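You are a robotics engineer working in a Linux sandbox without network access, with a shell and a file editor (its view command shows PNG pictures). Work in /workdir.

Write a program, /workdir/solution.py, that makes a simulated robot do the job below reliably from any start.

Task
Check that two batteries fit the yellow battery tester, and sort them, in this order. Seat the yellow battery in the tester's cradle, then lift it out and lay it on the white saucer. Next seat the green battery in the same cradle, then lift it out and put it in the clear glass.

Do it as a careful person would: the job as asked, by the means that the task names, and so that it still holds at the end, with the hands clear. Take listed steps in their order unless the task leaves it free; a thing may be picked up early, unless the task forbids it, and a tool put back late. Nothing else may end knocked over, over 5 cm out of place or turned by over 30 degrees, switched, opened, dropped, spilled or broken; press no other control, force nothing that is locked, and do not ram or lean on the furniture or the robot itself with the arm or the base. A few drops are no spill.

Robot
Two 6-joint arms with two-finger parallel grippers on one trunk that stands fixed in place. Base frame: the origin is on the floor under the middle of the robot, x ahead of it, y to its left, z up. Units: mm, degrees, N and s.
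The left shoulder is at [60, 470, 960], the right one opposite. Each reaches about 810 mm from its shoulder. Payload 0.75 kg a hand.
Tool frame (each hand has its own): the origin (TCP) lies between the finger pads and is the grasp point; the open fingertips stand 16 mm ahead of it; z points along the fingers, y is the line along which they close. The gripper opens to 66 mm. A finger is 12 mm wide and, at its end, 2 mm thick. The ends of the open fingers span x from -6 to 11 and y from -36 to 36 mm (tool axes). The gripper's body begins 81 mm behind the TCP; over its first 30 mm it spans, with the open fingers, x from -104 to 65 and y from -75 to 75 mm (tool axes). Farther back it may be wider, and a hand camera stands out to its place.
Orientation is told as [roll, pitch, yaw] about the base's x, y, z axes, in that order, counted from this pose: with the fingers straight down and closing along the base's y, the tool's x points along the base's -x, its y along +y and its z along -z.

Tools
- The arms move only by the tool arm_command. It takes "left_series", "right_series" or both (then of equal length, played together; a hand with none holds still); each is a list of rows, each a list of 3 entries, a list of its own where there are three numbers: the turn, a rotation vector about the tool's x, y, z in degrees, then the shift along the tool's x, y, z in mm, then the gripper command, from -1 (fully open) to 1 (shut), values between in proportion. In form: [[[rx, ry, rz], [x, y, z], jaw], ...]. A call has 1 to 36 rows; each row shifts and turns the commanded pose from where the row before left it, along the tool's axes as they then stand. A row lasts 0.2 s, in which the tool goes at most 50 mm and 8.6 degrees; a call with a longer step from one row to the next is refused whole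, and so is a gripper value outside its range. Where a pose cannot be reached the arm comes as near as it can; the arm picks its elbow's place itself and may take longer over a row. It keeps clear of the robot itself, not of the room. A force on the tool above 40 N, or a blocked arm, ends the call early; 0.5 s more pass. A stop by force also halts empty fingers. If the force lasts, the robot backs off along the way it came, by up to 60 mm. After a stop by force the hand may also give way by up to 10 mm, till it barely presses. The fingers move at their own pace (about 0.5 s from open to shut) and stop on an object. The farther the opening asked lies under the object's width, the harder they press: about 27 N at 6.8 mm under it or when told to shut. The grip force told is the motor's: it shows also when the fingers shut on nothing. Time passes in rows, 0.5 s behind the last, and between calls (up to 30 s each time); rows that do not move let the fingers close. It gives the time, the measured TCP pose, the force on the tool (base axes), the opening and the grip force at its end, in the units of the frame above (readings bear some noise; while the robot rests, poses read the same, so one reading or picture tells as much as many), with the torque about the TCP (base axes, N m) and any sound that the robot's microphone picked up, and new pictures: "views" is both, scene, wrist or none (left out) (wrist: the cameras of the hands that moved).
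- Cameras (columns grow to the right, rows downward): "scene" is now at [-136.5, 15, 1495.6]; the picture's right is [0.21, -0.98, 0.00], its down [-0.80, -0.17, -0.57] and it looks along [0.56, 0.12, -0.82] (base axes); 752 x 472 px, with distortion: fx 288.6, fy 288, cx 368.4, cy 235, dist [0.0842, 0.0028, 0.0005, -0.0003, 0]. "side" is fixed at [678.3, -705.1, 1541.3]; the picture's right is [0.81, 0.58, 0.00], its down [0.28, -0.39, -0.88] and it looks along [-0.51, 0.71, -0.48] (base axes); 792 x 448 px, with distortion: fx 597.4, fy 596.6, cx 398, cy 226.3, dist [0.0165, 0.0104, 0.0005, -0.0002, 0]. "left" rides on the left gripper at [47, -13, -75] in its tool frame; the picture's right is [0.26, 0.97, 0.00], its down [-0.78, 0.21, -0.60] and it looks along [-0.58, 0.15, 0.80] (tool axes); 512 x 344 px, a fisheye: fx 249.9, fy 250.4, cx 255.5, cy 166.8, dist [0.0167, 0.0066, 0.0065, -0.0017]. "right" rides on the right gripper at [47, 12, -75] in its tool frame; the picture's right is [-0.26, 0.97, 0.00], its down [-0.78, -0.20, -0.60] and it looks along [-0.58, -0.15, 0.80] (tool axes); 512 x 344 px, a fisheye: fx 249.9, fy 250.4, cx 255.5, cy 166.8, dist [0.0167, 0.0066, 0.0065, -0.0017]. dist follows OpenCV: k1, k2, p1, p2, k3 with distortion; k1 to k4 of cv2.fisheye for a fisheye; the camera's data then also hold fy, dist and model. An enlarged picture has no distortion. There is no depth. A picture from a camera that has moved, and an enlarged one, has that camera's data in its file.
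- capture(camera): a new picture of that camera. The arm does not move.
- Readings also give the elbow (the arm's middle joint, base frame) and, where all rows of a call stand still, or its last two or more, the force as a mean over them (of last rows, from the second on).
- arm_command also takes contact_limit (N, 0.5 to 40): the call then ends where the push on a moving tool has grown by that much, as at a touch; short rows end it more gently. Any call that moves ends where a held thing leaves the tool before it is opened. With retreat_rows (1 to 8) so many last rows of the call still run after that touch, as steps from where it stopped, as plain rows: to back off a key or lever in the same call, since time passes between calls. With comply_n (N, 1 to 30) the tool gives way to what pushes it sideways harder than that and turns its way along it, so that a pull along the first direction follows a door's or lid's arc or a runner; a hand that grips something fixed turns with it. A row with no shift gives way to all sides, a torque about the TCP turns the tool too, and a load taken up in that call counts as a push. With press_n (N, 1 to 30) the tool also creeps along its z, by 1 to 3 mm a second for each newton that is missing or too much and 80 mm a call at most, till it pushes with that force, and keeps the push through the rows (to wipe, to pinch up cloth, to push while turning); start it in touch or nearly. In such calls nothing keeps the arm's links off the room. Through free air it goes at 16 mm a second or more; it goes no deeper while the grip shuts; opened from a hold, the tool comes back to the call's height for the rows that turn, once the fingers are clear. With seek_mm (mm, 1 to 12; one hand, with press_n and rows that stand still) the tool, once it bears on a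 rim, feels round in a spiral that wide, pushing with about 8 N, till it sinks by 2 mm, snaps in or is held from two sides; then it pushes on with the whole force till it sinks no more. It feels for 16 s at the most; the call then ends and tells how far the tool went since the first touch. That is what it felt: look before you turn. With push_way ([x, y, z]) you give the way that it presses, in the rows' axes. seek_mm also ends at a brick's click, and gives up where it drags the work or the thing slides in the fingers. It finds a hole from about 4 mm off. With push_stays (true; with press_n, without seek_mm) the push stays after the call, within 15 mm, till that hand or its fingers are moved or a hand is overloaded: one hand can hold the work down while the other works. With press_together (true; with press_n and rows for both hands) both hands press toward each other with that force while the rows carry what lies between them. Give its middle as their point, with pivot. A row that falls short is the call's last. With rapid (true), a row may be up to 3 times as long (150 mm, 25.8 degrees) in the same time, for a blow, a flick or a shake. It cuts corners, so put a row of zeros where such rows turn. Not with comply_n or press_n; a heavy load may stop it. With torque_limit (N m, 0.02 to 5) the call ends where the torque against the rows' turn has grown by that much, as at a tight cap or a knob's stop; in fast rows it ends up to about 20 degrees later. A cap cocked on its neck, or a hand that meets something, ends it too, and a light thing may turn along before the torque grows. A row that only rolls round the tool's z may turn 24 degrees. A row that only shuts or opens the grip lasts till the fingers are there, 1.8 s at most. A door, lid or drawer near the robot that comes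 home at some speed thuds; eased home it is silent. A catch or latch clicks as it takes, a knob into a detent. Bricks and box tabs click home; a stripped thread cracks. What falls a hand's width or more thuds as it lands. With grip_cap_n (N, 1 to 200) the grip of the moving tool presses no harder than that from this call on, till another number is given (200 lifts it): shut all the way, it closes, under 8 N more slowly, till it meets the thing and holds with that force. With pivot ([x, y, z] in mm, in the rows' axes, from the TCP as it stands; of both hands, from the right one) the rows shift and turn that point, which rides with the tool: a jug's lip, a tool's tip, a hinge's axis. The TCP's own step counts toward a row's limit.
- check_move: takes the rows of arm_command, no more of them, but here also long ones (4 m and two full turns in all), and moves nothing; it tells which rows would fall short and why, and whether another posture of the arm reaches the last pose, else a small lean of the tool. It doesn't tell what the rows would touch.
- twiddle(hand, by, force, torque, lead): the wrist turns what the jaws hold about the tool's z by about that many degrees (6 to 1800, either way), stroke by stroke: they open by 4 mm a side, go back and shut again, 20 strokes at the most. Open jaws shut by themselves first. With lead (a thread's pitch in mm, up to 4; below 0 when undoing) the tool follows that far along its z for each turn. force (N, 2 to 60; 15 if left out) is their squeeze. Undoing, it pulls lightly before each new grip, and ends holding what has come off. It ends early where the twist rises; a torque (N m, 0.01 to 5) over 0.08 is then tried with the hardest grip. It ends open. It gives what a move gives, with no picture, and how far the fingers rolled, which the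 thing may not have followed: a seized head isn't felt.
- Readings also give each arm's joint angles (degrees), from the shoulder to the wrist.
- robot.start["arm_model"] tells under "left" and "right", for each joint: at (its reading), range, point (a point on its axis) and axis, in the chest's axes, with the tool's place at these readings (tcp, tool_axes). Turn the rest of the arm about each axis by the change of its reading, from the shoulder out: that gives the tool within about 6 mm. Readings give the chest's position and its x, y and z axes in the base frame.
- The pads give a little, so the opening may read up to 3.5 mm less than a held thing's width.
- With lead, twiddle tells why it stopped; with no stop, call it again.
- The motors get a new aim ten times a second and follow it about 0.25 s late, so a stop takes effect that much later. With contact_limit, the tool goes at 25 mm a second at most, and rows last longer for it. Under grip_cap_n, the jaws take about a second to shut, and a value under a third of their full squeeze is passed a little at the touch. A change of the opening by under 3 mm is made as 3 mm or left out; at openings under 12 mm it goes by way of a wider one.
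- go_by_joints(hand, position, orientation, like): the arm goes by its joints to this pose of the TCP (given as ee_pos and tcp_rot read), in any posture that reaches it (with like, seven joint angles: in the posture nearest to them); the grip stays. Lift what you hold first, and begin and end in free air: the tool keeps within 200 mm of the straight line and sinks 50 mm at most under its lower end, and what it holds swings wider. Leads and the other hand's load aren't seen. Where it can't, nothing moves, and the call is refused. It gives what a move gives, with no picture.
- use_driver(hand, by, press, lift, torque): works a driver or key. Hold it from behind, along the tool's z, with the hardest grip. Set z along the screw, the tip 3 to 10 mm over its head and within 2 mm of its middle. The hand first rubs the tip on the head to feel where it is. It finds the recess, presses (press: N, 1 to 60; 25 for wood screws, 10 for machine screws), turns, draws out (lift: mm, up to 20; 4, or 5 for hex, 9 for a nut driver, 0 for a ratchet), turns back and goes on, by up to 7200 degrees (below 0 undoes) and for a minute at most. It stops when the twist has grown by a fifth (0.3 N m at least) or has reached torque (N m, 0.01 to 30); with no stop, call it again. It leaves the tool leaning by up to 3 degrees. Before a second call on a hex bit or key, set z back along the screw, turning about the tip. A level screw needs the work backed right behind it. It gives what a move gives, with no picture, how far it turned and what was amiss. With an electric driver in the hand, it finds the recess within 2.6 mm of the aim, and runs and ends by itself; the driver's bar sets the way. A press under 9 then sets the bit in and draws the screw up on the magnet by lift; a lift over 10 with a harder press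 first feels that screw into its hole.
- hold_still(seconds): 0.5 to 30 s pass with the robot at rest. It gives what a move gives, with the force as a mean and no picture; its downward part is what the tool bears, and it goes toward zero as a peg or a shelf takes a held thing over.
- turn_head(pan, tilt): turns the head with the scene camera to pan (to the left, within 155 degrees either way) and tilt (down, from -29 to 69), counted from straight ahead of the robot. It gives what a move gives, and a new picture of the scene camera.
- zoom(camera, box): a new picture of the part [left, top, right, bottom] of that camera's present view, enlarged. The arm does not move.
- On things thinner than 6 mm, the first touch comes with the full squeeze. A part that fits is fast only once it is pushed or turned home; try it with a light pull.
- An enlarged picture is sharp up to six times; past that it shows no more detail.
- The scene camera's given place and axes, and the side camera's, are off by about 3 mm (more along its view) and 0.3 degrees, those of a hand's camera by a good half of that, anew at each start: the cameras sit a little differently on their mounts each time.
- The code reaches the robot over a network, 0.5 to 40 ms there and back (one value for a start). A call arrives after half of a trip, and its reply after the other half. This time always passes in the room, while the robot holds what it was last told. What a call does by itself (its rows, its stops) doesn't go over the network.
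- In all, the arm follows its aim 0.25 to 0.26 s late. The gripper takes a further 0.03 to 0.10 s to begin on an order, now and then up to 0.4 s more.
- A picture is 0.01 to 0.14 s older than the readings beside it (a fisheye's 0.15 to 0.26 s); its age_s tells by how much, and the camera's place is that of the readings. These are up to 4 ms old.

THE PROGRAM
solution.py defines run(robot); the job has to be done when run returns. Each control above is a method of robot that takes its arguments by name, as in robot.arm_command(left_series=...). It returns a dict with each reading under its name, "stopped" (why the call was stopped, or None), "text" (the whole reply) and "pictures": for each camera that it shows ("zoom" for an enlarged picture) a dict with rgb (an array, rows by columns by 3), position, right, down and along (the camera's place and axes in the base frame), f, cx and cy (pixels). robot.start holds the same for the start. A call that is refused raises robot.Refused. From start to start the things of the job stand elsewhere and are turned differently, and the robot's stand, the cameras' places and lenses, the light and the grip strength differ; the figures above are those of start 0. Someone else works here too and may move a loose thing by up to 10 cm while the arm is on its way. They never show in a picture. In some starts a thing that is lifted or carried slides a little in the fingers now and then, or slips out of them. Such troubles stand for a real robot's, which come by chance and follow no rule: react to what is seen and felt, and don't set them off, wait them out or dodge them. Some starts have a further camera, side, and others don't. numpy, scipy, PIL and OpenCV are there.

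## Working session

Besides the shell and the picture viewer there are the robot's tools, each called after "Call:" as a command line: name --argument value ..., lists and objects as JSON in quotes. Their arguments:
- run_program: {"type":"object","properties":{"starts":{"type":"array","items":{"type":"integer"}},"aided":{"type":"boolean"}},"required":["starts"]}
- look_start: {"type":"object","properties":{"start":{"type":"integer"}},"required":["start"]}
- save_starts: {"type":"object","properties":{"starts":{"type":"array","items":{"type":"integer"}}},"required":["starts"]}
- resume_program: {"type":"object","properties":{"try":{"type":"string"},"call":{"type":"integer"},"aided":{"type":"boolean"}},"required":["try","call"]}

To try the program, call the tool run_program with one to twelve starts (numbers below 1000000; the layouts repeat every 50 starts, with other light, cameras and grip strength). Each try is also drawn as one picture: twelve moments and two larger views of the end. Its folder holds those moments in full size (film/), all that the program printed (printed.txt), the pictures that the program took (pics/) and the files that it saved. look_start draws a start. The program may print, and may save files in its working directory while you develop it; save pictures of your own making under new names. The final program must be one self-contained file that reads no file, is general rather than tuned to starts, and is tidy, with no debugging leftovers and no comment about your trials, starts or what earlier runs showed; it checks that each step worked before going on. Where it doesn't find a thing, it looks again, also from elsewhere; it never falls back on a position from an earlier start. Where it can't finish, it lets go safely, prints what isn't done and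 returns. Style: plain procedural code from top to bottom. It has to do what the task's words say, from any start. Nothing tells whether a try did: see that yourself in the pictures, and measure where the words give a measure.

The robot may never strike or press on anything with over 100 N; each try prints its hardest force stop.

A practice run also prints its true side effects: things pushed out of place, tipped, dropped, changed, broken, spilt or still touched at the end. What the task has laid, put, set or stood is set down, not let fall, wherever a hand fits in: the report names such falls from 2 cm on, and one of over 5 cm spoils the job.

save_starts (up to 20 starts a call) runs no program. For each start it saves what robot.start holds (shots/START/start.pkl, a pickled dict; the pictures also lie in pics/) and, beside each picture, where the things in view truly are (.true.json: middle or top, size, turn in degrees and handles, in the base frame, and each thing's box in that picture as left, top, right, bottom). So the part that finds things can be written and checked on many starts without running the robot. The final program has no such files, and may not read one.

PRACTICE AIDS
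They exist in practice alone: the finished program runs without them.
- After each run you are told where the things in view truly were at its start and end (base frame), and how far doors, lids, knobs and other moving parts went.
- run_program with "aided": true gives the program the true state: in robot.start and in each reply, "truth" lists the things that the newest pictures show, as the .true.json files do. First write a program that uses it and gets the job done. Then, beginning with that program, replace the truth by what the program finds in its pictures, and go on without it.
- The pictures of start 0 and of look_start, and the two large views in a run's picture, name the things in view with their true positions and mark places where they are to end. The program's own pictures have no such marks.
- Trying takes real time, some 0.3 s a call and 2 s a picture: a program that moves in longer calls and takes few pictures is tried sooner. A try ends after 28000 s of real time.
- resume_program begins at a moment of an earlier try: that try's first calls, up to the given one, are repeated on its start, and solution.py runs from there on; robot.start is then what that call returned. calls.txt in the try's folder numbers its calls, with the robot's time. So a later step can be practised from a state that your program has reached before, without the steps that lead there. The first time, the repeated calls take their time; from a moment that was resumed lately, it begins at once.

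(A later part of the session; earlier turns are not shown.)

```bash
cd /workdir && sed -n 860,1290p core.py; cat dev.py
```

```text
def travel(world, hand, target, up_first=False):
    """Go up, across and down to a pose in free air, no higher than need be; a battery is carried round the glass."""
    arm, here = world.arms[hand], tool_pose(world, hand)
    points = np.vstack([hand_points(arm.gap)] + [apply(world.frames[name], battery_points())
                                                 for name in world.holder if world.holder[name] == hand])
    heights = [apply(end, GRIP_POINT)[2] for end in (here, target)]
    wanted = np.clip(min(distances(world, apply(end, points)).min() for end in (here, target)) - 5, 15, 22)
    ahead = (inv(world.counter) @ (here + target) / 2)[0, 3]
    detours = [0] + [detour for detour in (-30, 30, -60, 60) if world.holder and -125 < ahead + detour < 90]
    best = -np.inf, None, None
    for lift, detour in sorted(product(range(0, 161, 10), detours), key=lambda way: way[0] + 0.7 * abs(way[1])):
        level = (heights[1] if up_first else min(heights)) + lift
        ends = [raised(end, max(0, level - height)) for end, height in zip((here, target), heights)]
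        path = crossing(arm, *ends, level, detour * world.counter[:3, 0])
        room = min(distances(world, apply(forward(arm, joints), points)).min() for joints in path)
        if room > best[0] + 1 or room >= wanted:
            best = room, ends[0], path
        if room >= wanted:
            break
    _, above, path = best
    if norm(miss_of(world, hand, above)) > 5:
        go_straight(world, hand, above, 14, stiff=False)
    follow(world, hand, path)
    if norm(miss_of(world, hand, target)) > 10:
        go_straight(world, hand, target, 12, stiff=False)


def stand_back(world, hand):
    """Take the hand up and to its own side, clear of the things, the wall and the other hand."""
    arm = world.arms[hand]
    for swing in range(10, 71, 15):
        target = pose(arm.shoulder, (0, 0, -SIDES[hand] * swing)) @ pose((280, 0, 170)) @ FINGERS_DOWN
        if not overreach(world, apply(target, hand_points(arm.gap))):
            break
    if norm(miss_of(world, hand, target)) > 80:
        travel(world, hand, target)
    return True


# ---------------------------------------------------------------- taking a battery

def roll_cost(roll):
    return 1.2 * abs(roll) + 0.012 * roll ** 2


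def grasp_options(battery, tip_drop, wanted_pitch):
    """Tool poses that hold the battery across its axis with the lowest fingertip so far under its middle, or scooping."""
    axis = battery[:3, 0]
    tips = np.vstack([solid[:4] for solid in finger_solids(2 * BATTERY_RADIUS, FINGER[:2])])
    leans = list(product(SLIGHT_ROLLS, (0, -3.5, 3.5), [tip_drop])) if tip_drop > 3 else [(0, 0, tip_drop)]
    leans += [(roll, 0, BATTERY_RADIUS - 0.5) for roll in WIDE_ROLLS]
    options = []
    for flip, pitch, (roll, aside, drop) in product((0, 180), range(-40, 41, 5), leans):
        along = pose(turn=(0, 0, heading_of(axis) + flip))
        target = along @ pose(turn=(roll, 0, 0)) @ pose(turn=(0, pitch, 0)) @ FINGERS_DOWN
        # A leaning hand that is to lower the battery end first takes it near the other end.
        off_middle = np.sign(pitch) * 15 * np.sign(axis @ along[:3, 0]) if wanted_pitch else 0
        turned = apply(target, tips)
        lowest = np.r_[turned.mean(axis=0)[:2], turned[:, 2].min()]
        sideways = along[:3, 1] * (np.clip(drop * np.tan(np.radians(roll)), -3, 3) + aside)
        target[:3, 3] = battery[:3, 3] + off_middle * axis + sideways - (0, 0, drop) - lowest
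        options.append((0.8 * abs(abs(pitch) - wanted_pitch) + roll_cost(roll) + 3 * abs(aside), target))
    return options


def in_cradle(world, name):
    """Whether both ends of the battery are between the cradle's rails and its end plates."""
    ends = apply(inv(world.frames["tester"]) @ world.frames[name], [(-BATTERY_HALF, 0, 0), (BATTERY_HALF, 0, 0)])
    return bool(np.all(abs(ends - (0, 0, BATTERY_RADIUS)) < (4.7, 29, 2.5)))


def slid(held, slide, swing):
    """The held battery's pose once it has slid along its axis and swung about the fingertips."""
    pinch = apply(inv(held), GRIP_POINT)[0]
    return held @ pose((pinch, 0, 0), (0, swing, 0)) @ pose((slide - pinch, 0, 0))


def measure_held(world, hand, name):
    """See by its two ends how the battery sits in the fingers now; tells by how much it has moved."""
    held, mount = world.frames[name], view_of(world, hand, "fingers")
    picture = enlarge(world, hand, apply(mount @ held, 1.3 * battery_points()))
    colour = colour_of(world, picture, hand, name, 1)
    best = -np.inf
    for slide, swing in product(range(-14, 15), range(-39, 40, 3)):
        points, places, outward, scale = drawn_outline(picture, mount @ slid(held, slide, swing), name, 0)
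        across = np.multiply.outer((0.6, 1.5, 3), scale * outward)
        contrast = sample(colour, places - across) - sample(colour, places + across)
        score = np.nansum(contrast[:, abs(points[:, 0]) > BATTERY_HALF - 1]) - 0.7 * abs(slide) - 0.4 * abs(swing)
        if score > best:
            best, world.frames[name] = score, slid(held, slide, swing)
    return abs(apply(world.frames[name] - held, battery_points())).max()


def pick(world, hand, name, wanted_pitch):
    arm = world.arms[hand]
    local = (inv(world.frames["tester"]) @ world.frames[name])[:3, 3]
    on_tester = np.all((TESTER_BODY[0, :2] < local[:2]) & (local[:2] < TESTER_BODY[-1, :2]))
    seated = in_cradle(world, name)
    if seated:
        world.frames[name] = world.frames["tester"] @ pose((0, local[1], BATTERY_RADIUS), (0, 0, 90))
    guide, gap = "tester" if on_tester else name, CRADLE_GAP if seated else APPROACH_GAP
    under_tips = apply(world.frames[name], fill(box_corners((-7, -gap / 2 - 2, 0), (7, gap / 2 + 2, 0)), (5, 15, 1)))
    drops = world.frames[name][2, 3] - ground(world, under_tips)
    tip_drop = drops.min(where=drops > 1, initial=BATTERY_RADIUS) - (0.7 if on_tester else 2)
    target = choose(world, hand, grasp_options(world.frames[name], tip_drop, wanted_pitch), gap, [name])
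    grasp = inv(world.frames[guide]) @ target
    scooping = abs(target[2, 1]) > np.sin(np.radians(max(SLIGHT_ROLLS) + 1))
    gap = APPROACH_GAP if scooping else gap
    if abs(arm.gap - gap) > 2:
        play(world, hand, [], gap)
    shift, turn = norm(twist(inv(tool_pose(world, hand)) @ hovering(world, hand, target, 30)).reshape(2, 3), axis=1)
    if not seated or shift > 12 or turn > 5:
        travel(world, hand, hovering(world, hand, target, 40))
    insist(world, hand, guide, look(world, hand, "fingers", guide)[1])
    go_straight(world, hand, raised(world.frames[guide] @ grasp, 18 if scooping else 12))
    insist(world, hand, guide, look(world, hand, "fingers", guide)[1])
    if seated or scooping:
        line_up(world, hand, world.frames[guide] @ grasp, 0.9)
        go_straight(world, hand, raised(world.frames[guide] @ grasp, -3), pace=2.5)
    else:
        lower(world, hand, world.frames[guide] @ grasp, 1.5, slack=2.2)
    if scooping:
        play(world, hand, [arm.aim] * 3, LOOSE_GAP)
    play(world, hand, [arm.aim] * 2, 0)
    doubt(world, "tester", NUDGE)
    if not 9 < arm.gap < 17:
        doubt(world, hand + " camera", MOUNT_DOUBT)
        raise RuntimeError(f"the fingers did not close on the {name}")
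    held = inv(tool_pose(world, hand)) @ world.frames[name]
    axis = unit(held[:3, 0] * (1, 0, 1))
    held[:3, :3], held[1, 3] = np.c_[axis, (0, 1, 0), np.cross(axis, (0, 1, 0))], 0
    world.holder[name] = hand
    if seated:
        world.tested.add(name)
    assume(world, name, held, np.zeros(6))
    rise(world, hand, 30)


# ---------------------------------------------------------------- putting a battery down

def let_go(world, hand, name, gap):
    """Open the fingers a little, and expect the battery to lie level under them."""
    lying = tool_pose(world, hand) @ world.frames[name]
    del world.holder[name]
    height = ground(world, lying[None, :3, 3], TESTER_PARTS[:1])[0] + BATTERY_RADIUS
    assume(world, name, pose((*lying[:2, 3], height), (0, 0, heading_of(lying[:, 0]))), (2, 2, 0.2, 0.01, 0.2, 5))
    play(world, hand, [world.arms[hand].aim] * 3, gap)


def cradle_pose(world, name, flip, roll, height, ahead=0):
    """The tool's pose that holds the battery along the cradle, its underside so high over the floor."""
    held = world.frames[name]
    upright = 0 if held[2, 2] < 0 else 180
    lying = pose((ahead, 0, BATTERY_RADIUS + height), (0, 0, flip)) @ pose(turn=(upright + roll, 0, 0))
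    return world.frames["tester"] @ lying @ inv(held)


def seat(world, hand, name):
    arm = world.arms[hand]
    ways = list(product((90, -90), SLIGHT_ROLLS + WIDE_ROLLS))
    options = [(roll_cost(roll), cradle_pose(world, name, flip, roll, 3)) for flip, roll in ways]
    target = choose(world, hand, options, CRADLE_GAP)
    flip, roll = next(way for way, option in zip(ways, options) if option[1] is target)
    # Just short of the tester, the battery stands out against the counter.
    travel(world, hand, cradle_pose(world, name, flip, roll, 24, ahead=-46))
    insist(world, hand, "tester", look(world, hand, "tester")[0])
    measure_held(world, hand, name)
    go_straight(world, hand, hovering(world, hand, cradle_pose(world, name, flip, roll, 4), 14), 7, stiff=False)
    insist(world, hand, "tester", look(world, hand, "tester")[0])
    tips = apply(inv(world.frames["tester"]) @ cradle_pose(world, name, flip, roll, 0), hand_points(RELEASE_GAP))
    target = cradle_pose(world, name, flip, roll, max(0.5, RAIL_HEIGHT + 1.8 - tips[:, 2].min()))
    lower(world, hand, target, 1.1)
    miss = miss_of(world, hand, target)
    if norm(miss[:2]) > 3.5 or miss[2] < -4:
        raise RuntimeError(f"the {name} did not go down into the cradle")
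    let_go(world, hand, name, CRADLE_GAP)
    for _ in range(3):
        if arm.gap > CRADLE_GAP - 4:
            break
        # The fingertips are caught between the rails and would lift the tester.
        play(world, hand, [], 0)
        rise(world, hand, 3)
        play(world, hand, [arm.aim] * 3, CRADLE_GAP)
    rise(world, hand, 30)


def resting(world, name, target, level):
    """The target at the height where the held battery, or a fingertip, is just over the level."""
    points = np.vstack([apply(world.frames[name], battery_points()), *finger_solids(CRADLE_GAP, FINGER[:2])])
    return raised(target, level + 2.5 - apply(target, points)[:, 2].min())


def laying_options(world, hand, name, place, spread):
    """Tool poses that lay the held battery on a level place, or up to the spread short of it."""
    held = world.frames[name]
    outward = unit((place - world.arms[hand].shoulder) * (1, 1, 0))
    options = []
    for heading, lean in product(range(0, 360, 10), range(0, 56, 5)):
        target = pose(turn=lean * np.cross(outward, (0, 0, 1))) @ pose(turn=(0, 0, heading)) @ FINGERS_DOWN
        target = resting(world, name, pose(place - (target @ held)[:3, 3]) @ target, place[2])
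        drop = (target @ held)[2, 3] - place[2] - BATTERY_RADIUS
        options += [(2 * drop + 0.3 * lean + 0.02 * short ** 2, pose(-short * outward) @ target)
                    for short in {0, spread / 2, spread}]
    return options


def lay_on_saucer(world, hand, name):
    well = apply(world.frames["saucer"], (0, 0, SAUCER_HEIGHTS[0]))
    target = choose(world, hand, laying_options(world, hand, name, well, 22), RELEASE_GAP)
    placing = inv(world.frames["saucer"]) @ target
    travel(world, hand, hovering(world, hand, target, 35))
    insist(world, hand, "saucer", look(world, hand, "saucer")[0])
    target = world.frames["saucer"] @ placing
    go_straight(world, hand, raised(target, 10))
    lower(world, hand, target, 5)
    let_go(world, hand, name, RELEASE_GAP + 2)
    rise(world, hand, 35)


def on_saucer(world, name):
    return name in world.frames and norm((world.frames[name] - world.frames["saucer"])[:2, 3]) < SAUCER_RADII[2]


def lay_aside(world, hand):
    """Lay a battery that is still held on a free part of the counter, if possible where both hands reach it."""
    for name in list(world.holder):
        places = apply(world.counter, list(product((-70, -105), range(-260, 121, 20), [COUNTER])))
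        others = [world.frames[other][:3, 3] for other in THINGS if other in world.frames and other != name]
        place = max(places, key=lambda place: min(130, norm(others - place, axis=1).min())
                    - 0.4 * max(550, *(distance_from(world, side, place) for side in HANDS)))
        target = choose(world, hand, laying_options(world, hand, name, place, 0), RELEASE_GAP)
        travel(world, hand, hovering(world, hand, target, 30))
        lower(world, hand, target, 5)
        let_go(world, hand, name, RELEASE_GAP + 2)
        rise(world, hand, 35)
    return True


def glass_options(world, name):
    """Tool poses that hold the battery as low in the glass as the fingers go without touching it."""
    held = world.frames[name]
    battery = apply(held, battery_points())
    points = np.vstack([battery, hand_points(RELEASE_GAP)])
    inside = GLASS_RIM - GLASS_WALL / 2 - 2.5
    radii = (0, GLASS_FLOOR_RADIUS - 2.5, inside, inside + 1, inside + 16, inside + 30)
    floors = (GLASS_FLOOR + 1, GLASS_FLOOR + 1, GLASS_HEIGHT, GLASS_HEIGHT + 3, GLASS_HEIGHT + 10, 0)
    options = []
    for pitch in range(-80, 81, 5):
        trials = []
        for offset in range(-20, 21):
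            target = pose(turn=(0, pitch, 0)) @ FINGERS_DOWN
            target[:3, 3] = (offset, 0, 0) - apply(target, GRIP_POINT)
            placed = apply(target, points)
            target = raised(target, (np.interp(norm(placed[:, :2], axis=1), radii, floors) - placed[:, 2]).max())
            heights = apply(target, battery)[:, 2]
            trials.append((heights.min() + heights.mean() - 2 * GLASS_FLOOR + 0.1 * abs(pitch), target))
        cost, target = min(trials, key=lambda trial: trial[0])
        options += [(cost, world.frames["glass"] @ pose(turn=(0, 0, heading)) @ target) for heading in range(0, 360, 15)]
    return options


def put_in_glass(world, hand, name):
    measure_held(world, hand, name)
    target = choose(world, hand, glass_options(world, name), RELEASE_GAP, ["glass"])
    placing = inv(world.frames["glass"]) @ target
    depth = GLASS_HEIGHT - apply(placing @ world.frames[name], battery_points())[:, 2].min()
    travel(world, hand, raised(target, depth + 20), up_first=True)
    if measure_held(world, hand, name) > 4:
        raise RuntimeError(f"the {name} has slid in the fingers")
    for height in (depth + 4, 15, 0):
        seen = any(look(world, camera, "glass")[0] for camera in (hand, "scene"))
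        insist(world, hand, "glass", seen or not height)
        line_up(world, hand, world.frames["glass"] @ placing, 1.2 + height / 30)
        go_straight(world, hand, raised(world.frames["glass"] @ placing, height), 4, stiff=not height)
    let_go(world, hand, name, RELEASE_GAP)
    del world.frames[name]
    rise(world, hand, 15)
    rise(world, hand, 55, stiff=False)


def in_glass(world, camera, name):
    """Whether green, or the olive that the wall makes of it, shows just over the middle of the glass's floor."""
    grid = np.array([(x, y, GLASS_FLOOR + 8) for x, y in product(range(-20, 21), repeat=2) if np.hypot(x, y) <= 20])
    points = apply(view_of(world, camera, "glass"), grid)
    picture = enlarge(world, camera, points)
    red, green, blue = cv2.split(log_colours(picture["rgb"]))
    greenish = (green - red > -0.06) & (green - blue > 0.3) & ~hidden_pixels(world, picture, camera, name)
    return sample(greenish.astype(float), pixels(picture, points), 0).sum() > 80


# ---------------------------------------------------------------- the job

def survey(world, hand):
    """Find the tester, which tells how the counter runs; then take the hands out of the view and find the rest."""
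    face_counter(world)
    if not any(search(world, camera, "tester") for camera in ("scene", *HANDS)):
        locate(world, hand, "tester")
    tester = world.frames["tester"]
    world.counter = pose((*tester[:2, 3], 0), (0, 0, (heading_of(tester[:, 0]) + 90) % 180 - 90))
    world.area = COUNTER_AREA
    for side in HANDS:
        stand_back(world, side)
    keep_track(world, "tester")
    view = view_of(world, "scene", "tester")
    world.bare_tester = enlarge(world, "scene", apply(view, TESTER_BODY)), view
    for name in THINGS[1:]:
        locate(world, hand, name)
    return True


def nearer_hand(world, *names):
    """The hand that has the shorter way to the farthest of these things."""
    return min(HANDS, key=lambda hand: max(distance_from(world, hand, world.frames[name][:3, 3]) for name in names))


def calibrate(world, hand):
    """Learn the errors of the arm and its camera by looking at the fingers and the tester from two poses."""
    for turn, height in ((0, 150), (-55, 120)):
        travel(world, hand, overlooking(world, hand, apply(world.frames["tester"], (30, -20 * SIDES[hand], height)), turn))
        keep_track(world, "tester")
        insist(world, hand, "tester", look(world, hand, "fingers", "tester")[1])
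    return True


def fetch(world, hand, name, place):
    """Take a battery that lies too far off for the other hand, and lay it on the saucer if it is due there."""
    if name not in world.holder:
        locate(world, hand, name)
        outward = unit((world.frames[name][:3, 3] - world.arms[hand].shoulder) * (1, 1, 0))
        travel(world, hand, overlooking(world, hand, world.frames[name][:3, 3] - 50 * outward + (0, 0, 70), 0))
        look(world, hand, "fingers", "saucer", name)
        pick(world, hand, name, 0)
    if name in world.tested and place == "saucer":
        lay_on_saucer(world, hand, name)
    return True


def sort_battery(world, hand, name, place):
    """Do the next thing that the battery needs; True once it has been seated and is seen in its place.

    A battery that has fallen on the saucer is taken up again and laid down.
    """
    if name not in world.holder:
        tested = name in world.tested
        locate(world, hand, place if tested else "tester")
        if tested and place == "glass" and (in_glass(world, "scene", name) or in_glass(world, hand, name)):
            return True
        locate(world, hand, name)
        if tested and place == "saucer" and on_saucer(world, name) and name not in world.dropped:
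            return True
        world.dropped.discard(name)
        keep_track(world, "glass")
        helper, too_far = nearer_hand(world, name), distance_from(world, hand, world.frames[name][:3, 3]) > LEANING_REACH
        if too_far and helper != hand and not in_cradle(world, name):
            stand_back(world, hand)
            fetched = persist(world, fetch, helper, name, place)
            if not withdraw(world, helper) or not (fetched or on_saucer(world, name)):
                raise LookupError(f"the {name} is not to be reached")
            return False
        pick(world, hand, name, 35 if place == "glass" and (tested or in_cradle(world, name)) else 0)
    place = place if name in world.tested else "tester"
    keep_track(world, *dict.fromkeys((place, "glass")))
    {"tester": seat, "saucer": lay_on_saucer, "glass": put_in_glass}[place](world, hand, name)
    return False


def recover(world, hand, mishaps):
    """Free the fingers of anything but a battery and take them up a little; after several mishaps, find all anew."""
    arm = world.arms[hand]
    arm.troublesome += arm.chosen
    doubt(world, hand, JOINT_DOUBT / 5)
    if not world.holder and arm.gap > arm.asked_gap + 3:
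        play(world, hand, [], arm.gap + 6)
    room = distances(world, apply(tool_pose(world, hand), hand_points(arm.gap))).min()
    if room < 15:
        rise(world, hand, 25)
    if mishaps % 3 == 0:
        go_to_lookout(world, hand, LOOKOUTS[0])
        for name in THINGS:
            if name in world.frames and name not in world.holder:
                search(world, "scene", name)


def persist(world, step, hand, *details):
    """Repeat a step until it tells that it is done; False if it has to be given up."""
    mishaps = 0
    for _ in range(ATTEMPTS):
        try:
            if mishaps:
                recover(world, hand, mishaps)
            if step(world, hand, *details):
                return True
            mishaps = 0
        except (RuntimeError, ValueError, world.robot.Refused) as trouble:
            print(f"Trying again: {trouble}")
            mishaps += 1
        except LookupError as trouble:
            print(f"Giving up: {trouble}")
            break
    return False


def withdraw(world, hand):
    """Empty the hand safely and take it out of the way."""
    persist(world, lay_aside, hand)
    return persist(world, stand_back, hand)


def run(robot):
    world, hand = new_world(robot), "left"
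    to_do = list(zip(BATTERIES, ("saucer", "glass")))
    first = to_do[0]
    if persist(world, survey, hand):
        hand = nearer_hand(world, "tester", "glass")
        if persist(world, calibrate, hand):
            while to_do and persist(world, sort_battery, hand, *to_do[0]):
                to_do.pop(0)
    if not to_do and not persist(world, sort_battery, hand, *first):
        to_do = [first]
    withdraw(world, hand)
    for name, place in to_do:
        if name not in world.tested:
            print(f"Not done: seating the {name} in the tester.")
        print(f"Not done: taking the {name} to the {place}.")
    if not to_do:
        print("Done: both batteries fit the tester; the yellow one is on the saucer and the green one in the glass.")

# ---- dev harness
import pickle, copy, traceback
np.set_printoptions(precision=1, suppress=True, linewidth=200)
_L=[]; _last={}
def _wrap(fn):
    f=globals()[fn]
    def g(world,*a,**k):
        print('>>',fn,[x for x in a if isinstance(x,(str,int,float))],'call',_last.get('n'))
        if fn=='let_go':
            b=tool_pose(world,a[0])@world.frames[a[1]]; print('   RELEASE mid',b[:3,3],'low %.1f'%apply(b,battery_points())[:,2].min(),'axis',np.round(b[:3,0]*100),'toolz',np.round(tool_pose(world,a[0])[:3,2]*100))
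        return f(world,*a,**k)
    globals()[fn]=g
for _f in ('pick','seat','lay_on_saucer','put_in_glass','search','sort_battery','recover','stand_back','let_go','travel','fetch','lay_aside'): _wrap(_f)
_fit=fit_outline
def fit_outline(picture,colour,expected,spread,name,gap,ls):
    o=_fit(picture,colour,expected,spread,name,gap,ls); _last['fit']=(o,expected,spread,gap); return o
_measure=measure
def measure(world,picture,camera,name,*a,**k):
    snap=copy.deepcopy({k:v for k,v in vars(world).items() if k not in('robot','lenses','bare_tester')})
    ok=_measure(world,picture,camera,name,*a,**k); o,e,sp,gap=_last['fit']
    print(f'  M{len(_L)} {camera} {name} {"ok" if ok else "FAIL"} share {o[2]:.2f} chi {o[0]@inv(sp)@o[0]:.0f} d',o[0],'at',world.frames[name][:3,3] if name in world.frames else '', 'err',world.arms[camera].errors if camera in HANDS else '')
    _L.append(dict(picture=picture,camera=camera,name=name,ok=ok,expected=e,spread=sp,gap=gap,view=e@pose(o[0][:3],o[0][3:]),world=dict(snap,bare_tester=world.bare_tester),lenses=dict(world.lenses)))
    return ok
_mh=measure_held
def measure_held(world,hand,name):
    o=_mh(world,hand,name); print('  held moved %.1f'%o,world.frames[name][:3,3],world.frames[name][:3,0]*100); return o
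_gs=go_straight
def go_straight(world,hand,target,*a,**k):
    o=_gs(world,hand,target,*a,**k); print('  go',apply(target,GRIP_POINT),'miss',miss_of(world,hand,target),'tilt',twist(inv(target)@tool_pose(world,hand))[3:],'F %.0f'%norm(_last['r'][hand+'_wrist_force']),'c%d'%_last['n']); return o
_follow=follow
def follow(world,hand,path):
    a=world.arms[hand];b=a.joints.copy();_follow(world,hand,path)
    print('    J want',np.array2string(path[-1]-a.errors-b,precision=2),'off',np.array2string(a.joints-path[-1]+a.errors,precision=2),'lag',np.array2string(a.aim-a.joints,precision=2),'el %.0f'%a.joints[2],'gap',a.gap)
_play=play
def play(world,hand,aims,gap=None):
    _play(world,hand,aims,gap)
    if gap is not None: print('  gap',gap,'->',world.arms[hand].gap,'F',_last['r'][hand+'_finger_force'])
_choose=choose
def choose(world,hand,*a,**k):
    o=_choose(world,hand,*a,**k); print('  choose',hand,np.round(o[:3,2]*100),posture(world.arms[hand],o),'reach %.0f'%norm(stretch(world.arms[hand],o))); return o
class _R:
    def __init__(s,r): s._r=r; s.start=r.start; s.Refused=r.Refused; _last['n']=0
    def __getattr__(s,n):
        def f(**k):
            r=getattr(s._r,n)(**k); _last['n']+=1
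            if n=='arm_command':
                _last['r']=r
                x=[l for l in r['text'].split('\n') if not l.startswith(('left_','right_','left joints','right joints','clock','chest','head','stops so far'))]
                if x or r['stopped']: print('  !! call',_last['n'],r['clock'],r['stopped'],[q for q in x if q!=r['stopped']],*[r[list(k)[0][:-6]+q] for q in ('ee_pos','finger_gap','wrist_force')])
            return r
        return f
_run=run
def run(robot):
    import io,contextlib
    buf=io.StringIO()
    try:
        with contextlib.redirect_stdout(buf):
            try: _run(_R(robot))
            except Exception: print(traceback.format_exc())
    finally:
        pickle.dump(_L,open('log.pkl','wb')); open('log.txt','w').write(buf.getvalue())
        print('\n'.join(l[:160] if l[:4]!='Done' else 'Done' for l in buf.getvalue().split('\n') if not l.startswith((' ','>>')))[-600:])
```

```bash
cd /workdir && cat core.py dev.py > solution.py && python -c "import ast;ast.parse(open('solution.py').read())" && awk 'length>128' core.py | wc -l
```

```text
0
```

Call:
run_program --starts '[7013,7039,7043,7001,7122,7230,7317,7408,7546,7635,7727,7804]'

```text
start 7013: the program ran to its end; ended at 192 s after 144 calls; force stops 0; side effects: none; picture: runs/029_start7013/film.png
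truly, at the start (base frame, mm): rechargeable battery middle [247.0, 66.0, 887.0], turned -36.0 degrees; battery tester cradle top [352.0, 150.0, 898.0], turned 0.0 degrees; saucer middle [365.0, -52.0, 889.0], turned -82.0 degrees; rechargeable battery middle [309.0, 331.0, 887.0], turned -81.0 degrees; water glass middle [383.0, 303.0, 926.0], turned 144.0 degrees; encoder enter key middle [404.0, 443.0, 917.0], slid to -0.0 (shut 0.0, open 2.0); encoder zero key middle [404.0, 468.0, 917.0], slid to -0.0 (shut 0.0, open 2.0); encoder nine key middle [427.0, 443.0, 917.0], slid to -0.0 (shut 0.0, open 2.0); returned key card middle [278.0, 460.0, 880.0], turned -98.0 degrees; encoder eight key middle [427.0, 468.0, 917.0], slid to -0.0 (shut 0.0, open 2.0); encoder clear key middle [404.0, 493.0, 917.0], slid to -0.0 (shut 0.0, open 2.0); encoder six key middle [450.0, 443.0, 917.0], slid to -0.0 (shut 0.0, open 2.0); encoder seven key middle [427.0, 493.0, 917.0], slid to -0.0 (shut 0.0, open 2.0); encoder five key middle [450.0, 468.0, 917.0], slid to -0.0 (shut 0.0, open 2.0); encoder three key middle [473.0, 443.0, 917.0], slid to -0.0 (shut 0.0, open 2.0); encoder four key middle [450.0, 493.0, 917.0], slid to -0.0 (shut 0.0, open 2.0)
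truly, at the end (base frame, mm): rechargeable battery middle [364.0, -54.0, 892.0], turned -150.0 degrees; battery tester cradle top [346.0, 151.0, 898.0], turned -1.0 degrees; saucer middle [365.0, -52.0, 889.0], turned -82.0 degrees; rechargeable battery middle [383.0, 302.0, 898.0], turned -62.0 degrees; water glass middle [383.0, 303.0, 926.0], turned 144.0 degrees; encoder enter key middle [404.0, 443.0, 917.0], slid to -0.0 (shut 0.0, open 2.0); encoder zero key middle [404.0, 468.0, 917.0], slid to -0.0 (shut 0.0, open 2.0); encoder nine key middle [427.0, 443.0, 917.0], slid to -0.0 (shut 0.0, open 2.0); encoder clear key middle [404.0, 493.0, 917.0], slid to -0.0 (shut 0.0, open 2.0); encoder eight key middle [427.0, 468.0, 917.0], slid to -0.0 (shut 0.0, open 2.0); encoder seven key middle [427.0, 493.0, 917.0], slid to -0.0 (shut 0.0, open 2.0); encoder six key middle [450.0, 443.0, 917.0], slid to -0.0 (shut 0.0, open 2.0); encoder five key middle [450.0, 468.0, 917.0], slid to -0.0 (shut 0.0, open 2.0); encoder four key middle [450.0, 493.0, 917.0], slid to -0.0 (shut 0.0, open 2.0); encoder three key middle [473.0, 443.0, 917.0], slid to -0.0 (shut 0.0, open 2.0); encoder two key middle [473.0, 468.0, 917.0], slid to -0.0 (shut 0.0, open 2.0)
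truly, parts that move: encoder enter key slides from 0 (shut) to 2 (open) mm: -0 at the start, -0 to -0 on the way, -0 at the end; encoder zero key slides from 0 (shut) to 2 (open) mm: -0 at the start, -0 to -0 on the way, -0 at the end; encoder nine key slides from 0 (shut) to 2 (open) mm: -0 at the start, -0 to -0 on the way, -0 at the end; encoder eight key slides from 0 (shut) to 2 (open) mm: -0 at the start, -0 to -0 on the way, -0 at the end; encoder clear key slides from 0 (shut) to 2 (open) mm: -0 at the start, -0 to -0 on the way, -0 at the end; encoder six key slides from 0 (shut) to 2 (open) mm: -0 at the start, -0 to -0 on the way, -0 at the end; encoder seven key slides from 0 (shut) to 2 (open) mm: -0 at the start, -0 to -0 on the way, -0 at the end; encoder five key slides from 0 (shut) to 2 (open) mm: -0 at the start, -0 to -0 on the way, -0 at the end
Trying again: the green battery slipped out of the fingers
Done

start 7039: the program ran to its end; ended at 191 s after 139 calls; force stops 0; side effects: none; picture: runs/029_start7039/film.png
truly, at the start (base frame, mm): rechargeable battery middle [370.0, -39.0, 887.0], turned 21.0 degrees; battery tester cradle top [567.0, 69.0, 898.0], turned -45.0 degrees; saucer middle [461.0, -141.0, 889.0], turned -146.0 degrees; rechargeable battery middle [657.0, 260.0, 887.0], turned 41.0 degrees; water glass middle [658.0, 140.0, 926.0], turned -157.0 degrees; ink pad middle [543.0, -260.0, 885.0], turned -135.0 degrees; battery test button middle [595.0, 41.0, 900.0], slid to -0.0 (shut 0.0, open 2.0); battery tester middle [594.0, 42.0, 893.0], turned -135.0 degrees
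truly, at the end (base frame, mm): rechargeable battery middle [474.0, -170.0, 892.0], turned 25.0 degrees; battery tester cradle top [568.0, 67.0, 898.0], turned -44.0 degrees; saucer middle [461.0, -141.0, 889.0], turned -146.0 degrees; rechargeable battery middle [659.0, 140.0, 897.0], turned -61.0 degrees; water glass middle [658.0, 140.0, 926.0], turned -157.0 degrees; ink pad middle [543.0, -260.0, 885.0], turned -135.0 degrees
truly, parts that move: battery test button slides from 0 (shut) to 2 (open) mm: -0 at the start, -0 to -0 on the way, -0 at the end; stationery drawer slides from 0 (shut) to 296 (open) mm: 0 at the start, 0 to 0 on the way, 0 at the end; encoder enter key slides from 0 (shut) to 2 (open) mm: -0 at the start, -0 to -0 on the way, -0 at the end; encoder nine key slides from 0 (shut) to 2 (open) mm: -0 at the start, -0 to -0 on the way, -0 at the end; encoder six key slides from 0 (shut) to 2 (open) mm: -0 at the start, -0 to -0 on the way, -0 at the end; encoder zero key slides from 0 (shut) to 2 (open) mm: -0 at the start, -0 to -0 on the way, -0 at the end; encoder three key slides from 0 (shut) to 2 (open) mm: -0 at the start, -0 to -0 on the way, -0 at the end; encoder eight key slides from 0 (shut) to 2 (open) mm: -0 at the start, -0 to -0 on the way, -0 at the end
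Done

start 7043: the program ran to its end; ended at 171 s after 133 calls; force stops 0; side effects: none; picture: runs/029_start7043/film.png
truly, at the start (base frame, mm): rechargeable battery middle [440.0, 37.0, 887.0], turned 65.0 degrees; battery tester cradle top [502.0, 100.0, 898.0], turned 0.0 degrees; saucer middle [473.0, -179.0, 889.0], turned -176.0 degrees; rechargeable battery middle [396.0, 256.0, 887.0], turned 108.0 degrees; water glass middle [574.0, 306.0, 926.0], turned -114.0 degrees; returned key card middle [428.0, 410.0, 880.0], turned -98.0 degrees; battery test button middle [542.0, 100.0, 900.0], slid to -0.0 (shut 0.0, open 2.0); battery tester middle [540.0, 100.0, 893.0], turned -90.0 degrees; encoder enter key middle [554.0, 393.0, 917.0], slid to -0.0 (shut 0.0, open 2.0); encoder zero key middle [554.0, 418.0, 917.0], slid to -0.0 (shut 0.0, open 2.0); encoder nine key middle [577.0, 393.0, 917.0], slid to -0.0 (shut 0.0, open 2.0); encoder clear key middle [554.0, 443.0, 917.0], slid to -0.0 (shut 0.0, open 2.0); encoder eight key middle [577.0, 418.0, 917.0], slid to -0.0 (shut 0.0, open 2.0); encoder six key middle [600.0, 393.0, 917.0], slid to -0.0 (shut 0.0, open 2.0); encoder seven key middle [577.0, 443.0, 917.0], slid to -0.0 (shut 0.0, open 2.0); blank key card middle [438.0, 520.0, 880.0], turned -85.0 degrees
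truly, at the end (base frame, mm): rechargeable battery middle [466.0, -167.0, 892.0], turned 151.0 degrees; battery tester cradle top [501.0, 100.0, 898.0], turned -1.0 degrees; saucer middle [473.0, -179.0, 889.0], turned -176.0 degrees; rechargeable battery middle [574.0, 305.0, 898.0], turned 17.0 degrees; water glass middle [574.0, 306.0, 926.0], turned -114.0 degrees; returned key card middle [428.0, 410.0, 880.0], turned -98.0 degrees; blank key card middle [438.0, 520.0, 880.0], turned -85.0 degrees; encoder zero key middle [554.0, 418.0, 917.0], slid to -0.0 (shut 0.0, open 2.0); encoder clear key middle [554.0, 443.0, 917.0], slid to -0.0 (shut 0.0, open 2.0); encoder enter key middle [554.0, 393.0, 917.0], slid to -0.0 (shut 0.0, open 2.0); encoder eight key middle [577.0, 418.0, 917.0], slid to -0.0 (shut 0.0, open 2.0); encoder seven key middle [577.0, 443.0, 917.0], slid to -0.0 (shut 0.0, open 2.0); encoder nine key middle [577.0, 393.0, 917.0], slid to -0.0 (shut 0.0, open 2.0); encoder five key middle [600.0, 418.0, 917.0], slid to -0.0 (shut 0.0, open 2.0); encoder four key middle [600.0, 443.0, 917.0], slid to -0.0 (shut 0.0, open 2.0); encoder six key middle [600.0, 393.0, 917.0], slid to -0.0 (shut 0.0, open 2.0)
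truly, parts that move: battery test button slides from 0 (shut) to 2 (open) mm: -0 at the start, -0 to -0 on the way, -0 at the end; encoder enter key slides from 0 (shut) to 2 (open) mm: -0 at the start, -0 to -0 on the way, -0 at the end; encoder zero key slides from 0 (shut) to 2 (open) mm: -0 at the start, -0 to -0 on the way, -0 at the end; encoder nine key slides from 0 (shut) to 2 (open) mm: -0 at the start, -0 to -0 on the way, -0 at the end; encoder clear key slides from 0 (shut) to 2 (open) mm: -0 at the start, -0 to -0 on the way, -0 at the end; encoder eight key slides from 0 (shut) to 2 (open) mm: -0 at the start, -0 to -0 on the way, -0 at the end; encoder six key slides from 0 (shut) to 2 (open) mm: -0 at the start, -0 to -0 on the way, -0 at the end; encoder seven key slides from 0 (shut) to 2 (open) mm: -0 at the start, -0 to -0 on the way, -0 at the end
Done

start 7001: the program ran to its end; ended at 157 s after 122 calls; force stops 0; side effects: none; picture: runs/029_start7001/film.png
truly, at the start (base frame, mm): rechargeable battery middle [262.0, 15.0, 887.0], turned -124.0 degrees; battery tester cradle top [352.0, 200.0, 898.0], turned 0.0 degrees; saucer middle [423.0, 34.0, 889.0], turned 87.0 degrees; rechargeable battery middle [369.0, 308.0, 887.0], turned 111.0 degrees; water glass middle [257.0, 322.0, 926.0], turned 12.0 degrees; encoder enter key middle [404.0, 493.0, 917.0], slid to -0.0 (shut 0.0, open 2.0); battery test button middle [392.0, 200.0, 900.0], slid to -0.0 (shut 0.0, open 2.0); encoder nine key middle [427.0, 493.0, 917.0], slid to -0.0 (shut 0.0, open 2.0); battery tester middle [390.0, 200.0, 893.0], turned -90.0 degrees; encoder zero key middle [404.0, 518.0, 917.0], slid to -0.0 (shut 0.0, open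 2.0); encoder six key middle [450.0, 493.0, 917.0], slid to -0.0 (shut 0.0, open 2.0); encoder eight key middle [427.0, 518.0, 917.0], slid to -0.0 (shut 0.0, open 2.0); encoder three key middle [473.0, 493.0, 917.0], slid to -0.0 (shut 0.0, open 2.0); encoder five key middle [450.0, 518.0, 917.0], slid to -0.0 (shut 0.0, open 2.0); encoder clear key middle [404.0, 543.0, 917.0], slid to -0.0 (shut 0.0, open 2.0); encoder seven key middle [427.0, 543.0, 917.0], slid to -0.0 (shut 0.0, open 2.0)
truly, at the end (base frame, mm): rechargeable battery middle [423.0, 34.0, 892.0], turned -140.0 degrees; battery tester cradle top [360.0, 200.0, 898.0], turned 0.0 degrees; saucer middle [423.0, 34.0, 889.0], turned 87.0 degrees; rechargeable battery middle [257.0, 323.0, 901.0], turned 119.0 degrees; water glass middle [258.0, 322.0, 926.0], turned 10.0 degrees; encoder enter key middle [404.0, 493.0, 917.0], slid to -0.0 (shut 0.0, open 2.0); encoder nine key middle [427.0, 493.0, 917.0], slid to -0.0 (shut 0.0, open 2.0); encoder zero key middle [404.0, 518.0, 917.0], slid to -0.0 (shut 0.0, open 2.0); encoder eight key middle [427.0, 518.0, 917.0], slid to -0.0 (shut 0.0, open 2.0); encoder six key middle [450.0, 493.0, 917.0], slid to -0.0 (shut 0.0, open 2.0); encoder clear key middle [404.0, 543.0, 917.0], slid to -0.0 (shut 0.0, open 2.0); encoder five key middle [450.0, 518.0, 917.0], slid to -0.0 (shut 0.0, open 2.0); encoder seven key middle [427.0, 543.0, 917.0], slid to -0.0 (shut 0.0, open 2.0); encoder three key middle [473.0, 493.0, 917.0], slid to -0.0 (shut 0.0, open 2.0); returned key card middle [278.0, 510.0, 880.0], turned -98.0 degrees; encoder four key middle [450.0, 543.0, 917.0], slid to -0.0 (shut 0.0, open 2.0)
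truly, parts that move: encoder enter key slides from 0 (shut) to 2 (open) mm: -0 at the start, -0 to -0 on the way, -0 at the end; battery test button slides from 0 (shut) to 2 (open) mm: -0 at the start, -0 to -0 on the way, -0 at the end; encoder nine key slides from 0 (shut) to 2 (open) mm: -0 at the start, -0 to -0 on the way, -0 at the end; encoder zero key slides from 0 (shut) to 2 (open) mm: -0 at the start, -0 to -0 on the way, -0 at the end; encoder six key slides from 0 (shut) to 2 (open) mm: -0 at the start, -0 to -0 on the way, -0 at the end; encoder eight key slides from 0 (shut) to 2 (open) mm: -0 at the start, -0 to -0 on the way, -0 at the end; encoder three key slides from 0 (shut) to 2 (open) mm: -0 at the start, -0 to -0 on the way, -0 at the end; encoder five key slides from 0 (shut) to 2 (open) mm: -0 at the start, -0 to -0 on the way, -0 at the end
Done

start 7122: the program ran to its end; ended at 174 s after 129 calls; force stops 0; side effects: none; picture: runs/029_start7122/film.png
truly, at the start (base frame, mm): rechargeable battery middle [298.0, 43.0, 887.0], turned -76.0 degrees; battery tester cradle top [352.0, 150.0, 898.0], turned 0.0 degrees; saucer middle [277.0, -146.0, 889.0], turned -4.0 degrees; rechargeable battery middle [282.0, 365.0, 887.0], turned -72.0 degrees; water glass middle [344.0, 275.0, 926.0], turned 115.0 degrees; battery test button middle [392.0, 150.0, 900.0], slid to -0.0 (shut 0.0, open 2.0); battery tester middle [390.0, 150.0, 893.0], turned -90.0 degrees; encoder enter key middle [404.0, 443.0, 917.0], slid to -0.0 (shut 0.0, open 2.0); encoder nine key middle [427.0, 443.0, 917.0], slid to -0.0 (shut 0.0, open 2.0); returned key card middle [278.0, 460.0, 880.0], turned -98.0 degrees; encoder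 zero key middle [404.0, 468.0, 917.0], slid to -0.0 (shut 0.0, open 2.0); encoder six key middle [450.0, 443.0, 917.0], slid to -0.0 (shut 0.0, open 2.0); encoder eight key middle [427.0, 468.0, 917.0], slid to -0.0 (shut 0.0, open 2.0); encoder clear key middle [404.0, 493.0, 917.0], slid to -0.0 (shut 0.0, open 2.0); encoder three key middle [473.0, 443.0, 917.0], slid to -0.0 (shut 0.0, open 2.0); encoder five key middle [450.0, 468.0, 917.0], slid to -0.0 (shut 0.0, open 2.0)
truly, at the end (base frame, mm): rechargeable battery middle [271.0, -134.0, 892.0], turned -160.0 degrees; battery tester cradle top [356.0, 149.0, 898.0], turned 1.0 degrees; saucer middle [277.0, -146.0, 889.0], turned -4.0 degrees; rechargeable battery middle [344.0, 275.0, 898.0], turned -61.0 degrees; water glass middle [344.0, 275.0, 926.0], turned 115.0 degrees; encoder enter key middle [404.0, 443.0, 917.0], slid to -0.0 (shut 0.0, open 2.0); encoder zero key middle [404.0, 468.0, 917.0], slid to -0.0 (shut 0.0, open 2.0); encoder nine key middle [427.0, 443.0, 917.0], slid to -0.0 (shut 0.0, open 2.0); encoder clear key middle [404.0, 493.0, 917.0], slid to -0.0 (shut 0.0, open 2.0); encoder eight key middle [427.0, 468.0, 917.0], slid to -0.0 (shut 0.0, open 2.0); encoder seven key middle [427.0, 493.0, 917.0], slid to -0.0 (shut 0.0, open 2.0); encoder six key middle [450.0, 443.0, 917.0], slid to -0.0 (shut 0.0, open 2.0); encoder five key middle [450.0, 468.0, 917.0], slid to -0.0 (shut 0.0, open 2.0); encoder four key middle [450.0, 493.0, 917.0], slid to -0.0 (shut 0.0, open 2.0); encoder three key middle [473.0, 443.0, 917.0], slid to -0.0 (shut 0.0, open 2.0); returned key card middle [278.0, 460.0, 880.0], turned -98.0 degrees
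truly, parts that move: battery test button slides from 0 (shut) to 2 (open) mm: -0 at the start, -0 to -0 on the way, -0 at the end; encoder enter key slides from 0 (shut) to 2 (open) mm: -0 at the start, -0 to -0 on the way, -0 at the end; encoder nine key slides from 0 (shut) to 2 (open) mm: -0 at the start, -0 to -0 on the way, -0 at the end; encoder zero key slides from 0 (shut) to 2 (open) mm: -0 at the start, -0 to -0 on the way, -0 at the end; encoder six key slides from 0 (shut) to 2 (open) mm: -0 at the start, -0 to -0 on the way, -0 at the end; encoder eight key slides from 0 (shut) to 2 (open) mm: -0 at the start, -0 to -0 on the way, -0 at the end; encoder clear key slides from 0 (shut) to 2 (open) mm: -0 at the start, -0 to -0 on the way, -0 at the end; encoder three key slides from 0 (shut) to 2 (open) mm: -0 at the start, -0 to -0 on the way, -0 at the end
Done

start 7230: the program ran to its end; ended at 158 s after 122 calls; force stops 0; side effects: none; picture: runs/029_start7230/film.png
truly, at the start (base frame, mm): rechargeable battery middle [313.0, -41.0, 887.0], turned 110.0 degrees; battery tester cradle top [402.0, 150.0, 898.0], turned 0.0 degrees; saucer middle [489.0, -44.0, 889.0], turned 95.0 degrees; rechargeable battery middle [325.0, 237.0, 887.0], turned -135.0 degrees; water glass middle [418.0, 306.0, 926.0], turned -142.0 degrees; battery test button middle [442.0, 150.0, 900.0], slid to -0.0 (shut 0.0, open 2.0); battery tester middle [440.0, 150.0, 893.0], turned -90.0 degrees; encoder enter key middle [454.0, 443.0, 917.0], slid to -0.0 (shut 0.0, open 2.0); returned key card middle [328.0, 460.0, 880.0], turned -98.0 degrees; encoder nine key middle [477.0, 443.0, 917.0], slid to -0.0 (shut 0.0, open 2.0); encoder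 zero key middle [454.0, 468.0, 917.0], slid to -0.0 (shut 0.0, open 2.0); encoder six key middle [500.0, 443.0, 917.0], slid to -0.0 (shut 0.0, open 2.0); encoder eight key middle [477.0, 468.0, 917.0], slid to -0.0 (shut 0.0, open 2.0); encoder clear key middle [454.0, 493.0, 917.0], slid to -0.0 (shut 0.0, open 2.0); encoder three key middle [523.0, 443.0, 917.0], slid to -0.0 (shut 0.0, open 2.0); encoder five key middle [500.0, 468.0, 917.0], slid to -0.0 (shut 0.0, open 2.0)
truly, at the end (base frame, mm): rechargeable battery middle [490.0, -47.0, 892.0], turned 40.0 degrees; battery tester cradle top [398.0, 150.0, 898.0], turned 0.0 degrees; saucer middle [488.0, -43.0, 889.0], turned 95.0 degrees; rechargeable battery middle [418.0, 305.0, 899.0], turned -66.0 degrees; water glass middle [419.0, 306.0, 926.0], turned -142.0 degrees; encoder enter key middle [454.0, 443.0, 917.0], slid to -0.0 (shut 0.0, open 2.0); encoder zero key middle [454.0, 468.0, 917.0], slid to -0.0 (shut 0.0, open 2.0); encoder clear key middle [454.0, 493.0, 917.0], slid to -0.0 (shut 0.0, open 2.0); encoder nine key middle [477.0, 443.0, 917.0], slid to -0.0 (shut 0.0, open 2.0); encoder eight key middle [477.0, 468.0, 917.0], slid to -0.0 (shut 0.0, open 2.0); returned key card middle [328.0, 460.0, 880.0], turned -98.0 degrees; encoder seven key middle [477.0, 493.0, 917.0], slid to -0.0 (shut 0.0, open 2.0); encoder six key middle [500.0, 443.0, 917.0], slid to -0.0 (shut 0.0, open 2.0); encoder five key middle [500.0, 468.0, 917.0], slid to -0.0 (shut 0.0, open 2.0); encoder four key middle [500.0, 493.0, 917.0], slid to -0.0 (shut 0.0, open 2.0); encoder three key middle [523.0, 443.0, 917.0], slid to -0.0 (shut 0.0, open 2.0)
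truly, parts that move: battery test button slides from 0 (shut) to 2 (open) mm: -0 at the start, -0 to -0 on the way, -0 at the end; encoder enter key slides from 0 (shut) to 2 (open) mm: -0 at the start, -0 to -0 on the way, -0 at the end; encoder nine key slides from 0 (shut) to 2 (open) mm: -0 at the start, -0 to -0 on the way, -0 at the end; encoder zero key slides from 0 (shut) to 2 (open) mm: -0 at the start, -0 to -0 on the way, -0 at the end; encoder six key slides from 0 (shut) to 2 (open) mm: -0 at the start, -0 to -0 on the way, -0 at the end; encoder eight key slides from 0 (shut) to 2 (open) mm: -0 at the start, -0 to -0 on the way, -0 at the end; encoder clear key slides from 0 (shut) to 2 (open) mm: -0 at the start, -0 to -0 on the way, -0 at the end; encoder three key slides from 0 (shut) to 2 (open) mm: -0 at the start, -0 to -0 on the way, -0 at the end
Done

start 7317: the program ran to its end; ended at 157 s after 124 calls; force stops 0; side effects: none; picture: runs/029_start7317/film.png
truly, at the start (base frame, mm): rechargeable battery middle [333.0, 81.0, 887.0], turned -21.0 degrees; battery tester cradle top [352.0, 200.0, 898.0], turned 0.0 degrees; saucer middle [422.0, -83.0, 889.0], turned 168.0 degrees; rechargeable battery middle [235.0, 370.0, 887.0], turned -7.0 degrees; water glass middle [422.0, 319.0, 926.0], turned 133.0 degrees; encoder enter key middle [404.0, 493.0, 917.0], slid to -0.0 (shut 0.0, open 2.0); encoder nine key middle [427.0, 493.0, 917.0], slid to -0.0 (shut 0.0, open 2.0); encoder zero key middle [404.0, 518.0, 917.0], slid to -0.0 (shut 0.0, open 2.0); encoder six key middle [450.0, 493.0, 917.0], slid to -0.0 (shut 0.0, open 2.0); encoder eight key middle [427.0, 518.0, 917.0], slid to -0.0 (shut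 0.0, open 2.0); returned key card middle [278.0, 510.0, 880.0], turned -98.0 degrees; encoder clear key middle [404.0, 543.0, 917.0], slid to -0.0 (shut 0.0, open 2.0); battery test button middle [392.0, 200.0, 900.0], slid to -0.0 (shut 0.0, open 2.0); encoder five key middle [450.0, 518.0, 917.0], slid to -0.0 (shut 0.0, open 2.0); encoder three key middle [473.0, 493.0, 917.0], slid to -0.0 (shut 0.0, open 2.0); encoder seven key middle [427.0, 543.0, 917.0], slid to -0.0 (shut 0.0, open 2.0)
truly, at the end (base frame, mm): rechargeable battery middle [411.0, -71.0, 892.0], turned -142.0 degrees; battery tester cradle top [360.0, 200.0, 898.0], turned 0.0 degrees; saucer middle [422.0, -83.0, 889.0], turned 168.0 degrees; rechargeable battery middle [422.0, 319.0, 897.0], turned -40.0 degrees; water glass middle [422.0, 319.0, 926.0], turned 132.0 degrees; encoder enter key middle [404.0, 493.0, 917.0], slid to -0.0 (shut 0.0, open 2.0); encoder nine key middle [427.0, 493.0, 917.0], slid to -0.0 (shut 0.0, open 2.0); encoder zero key middle [404.0, 518.0, 917.0], slid to -0.0 (shut 0.0, open 2.0); encoder eight key middle [427.0, 518.0, 917.0], slid to -0.0 (shut 0.0, open 2.0); encoder six key middle [450.0, 493.0, 917.0], slid to -0.0 (shut 0.0, open 2.0); encoder clear key middle [404.0, 543.0, 917.0], slid to -0.0 (shut 0.0, open 2.0); encoder five key middle [450.0, 518.0, 917.0], slid to -0.0 (shut 0.0, open 2.0); encoder three key middle [473.0, 493.0, 917.0], slid to -0.0 (shut 0.0, open 2.0); encoder seven key middle [427.0, 543.0, 917.0], slid to -0.0 (shut 0.0, open 2.0); encoder two key middle [473.0, 518.0, 917.0], slid to -0.0 (shut 0.0, open 2.0); encoder four key middle [450.0, 543.0, 917.0], slid to -0.0 (shut 0.0, open 2.0)
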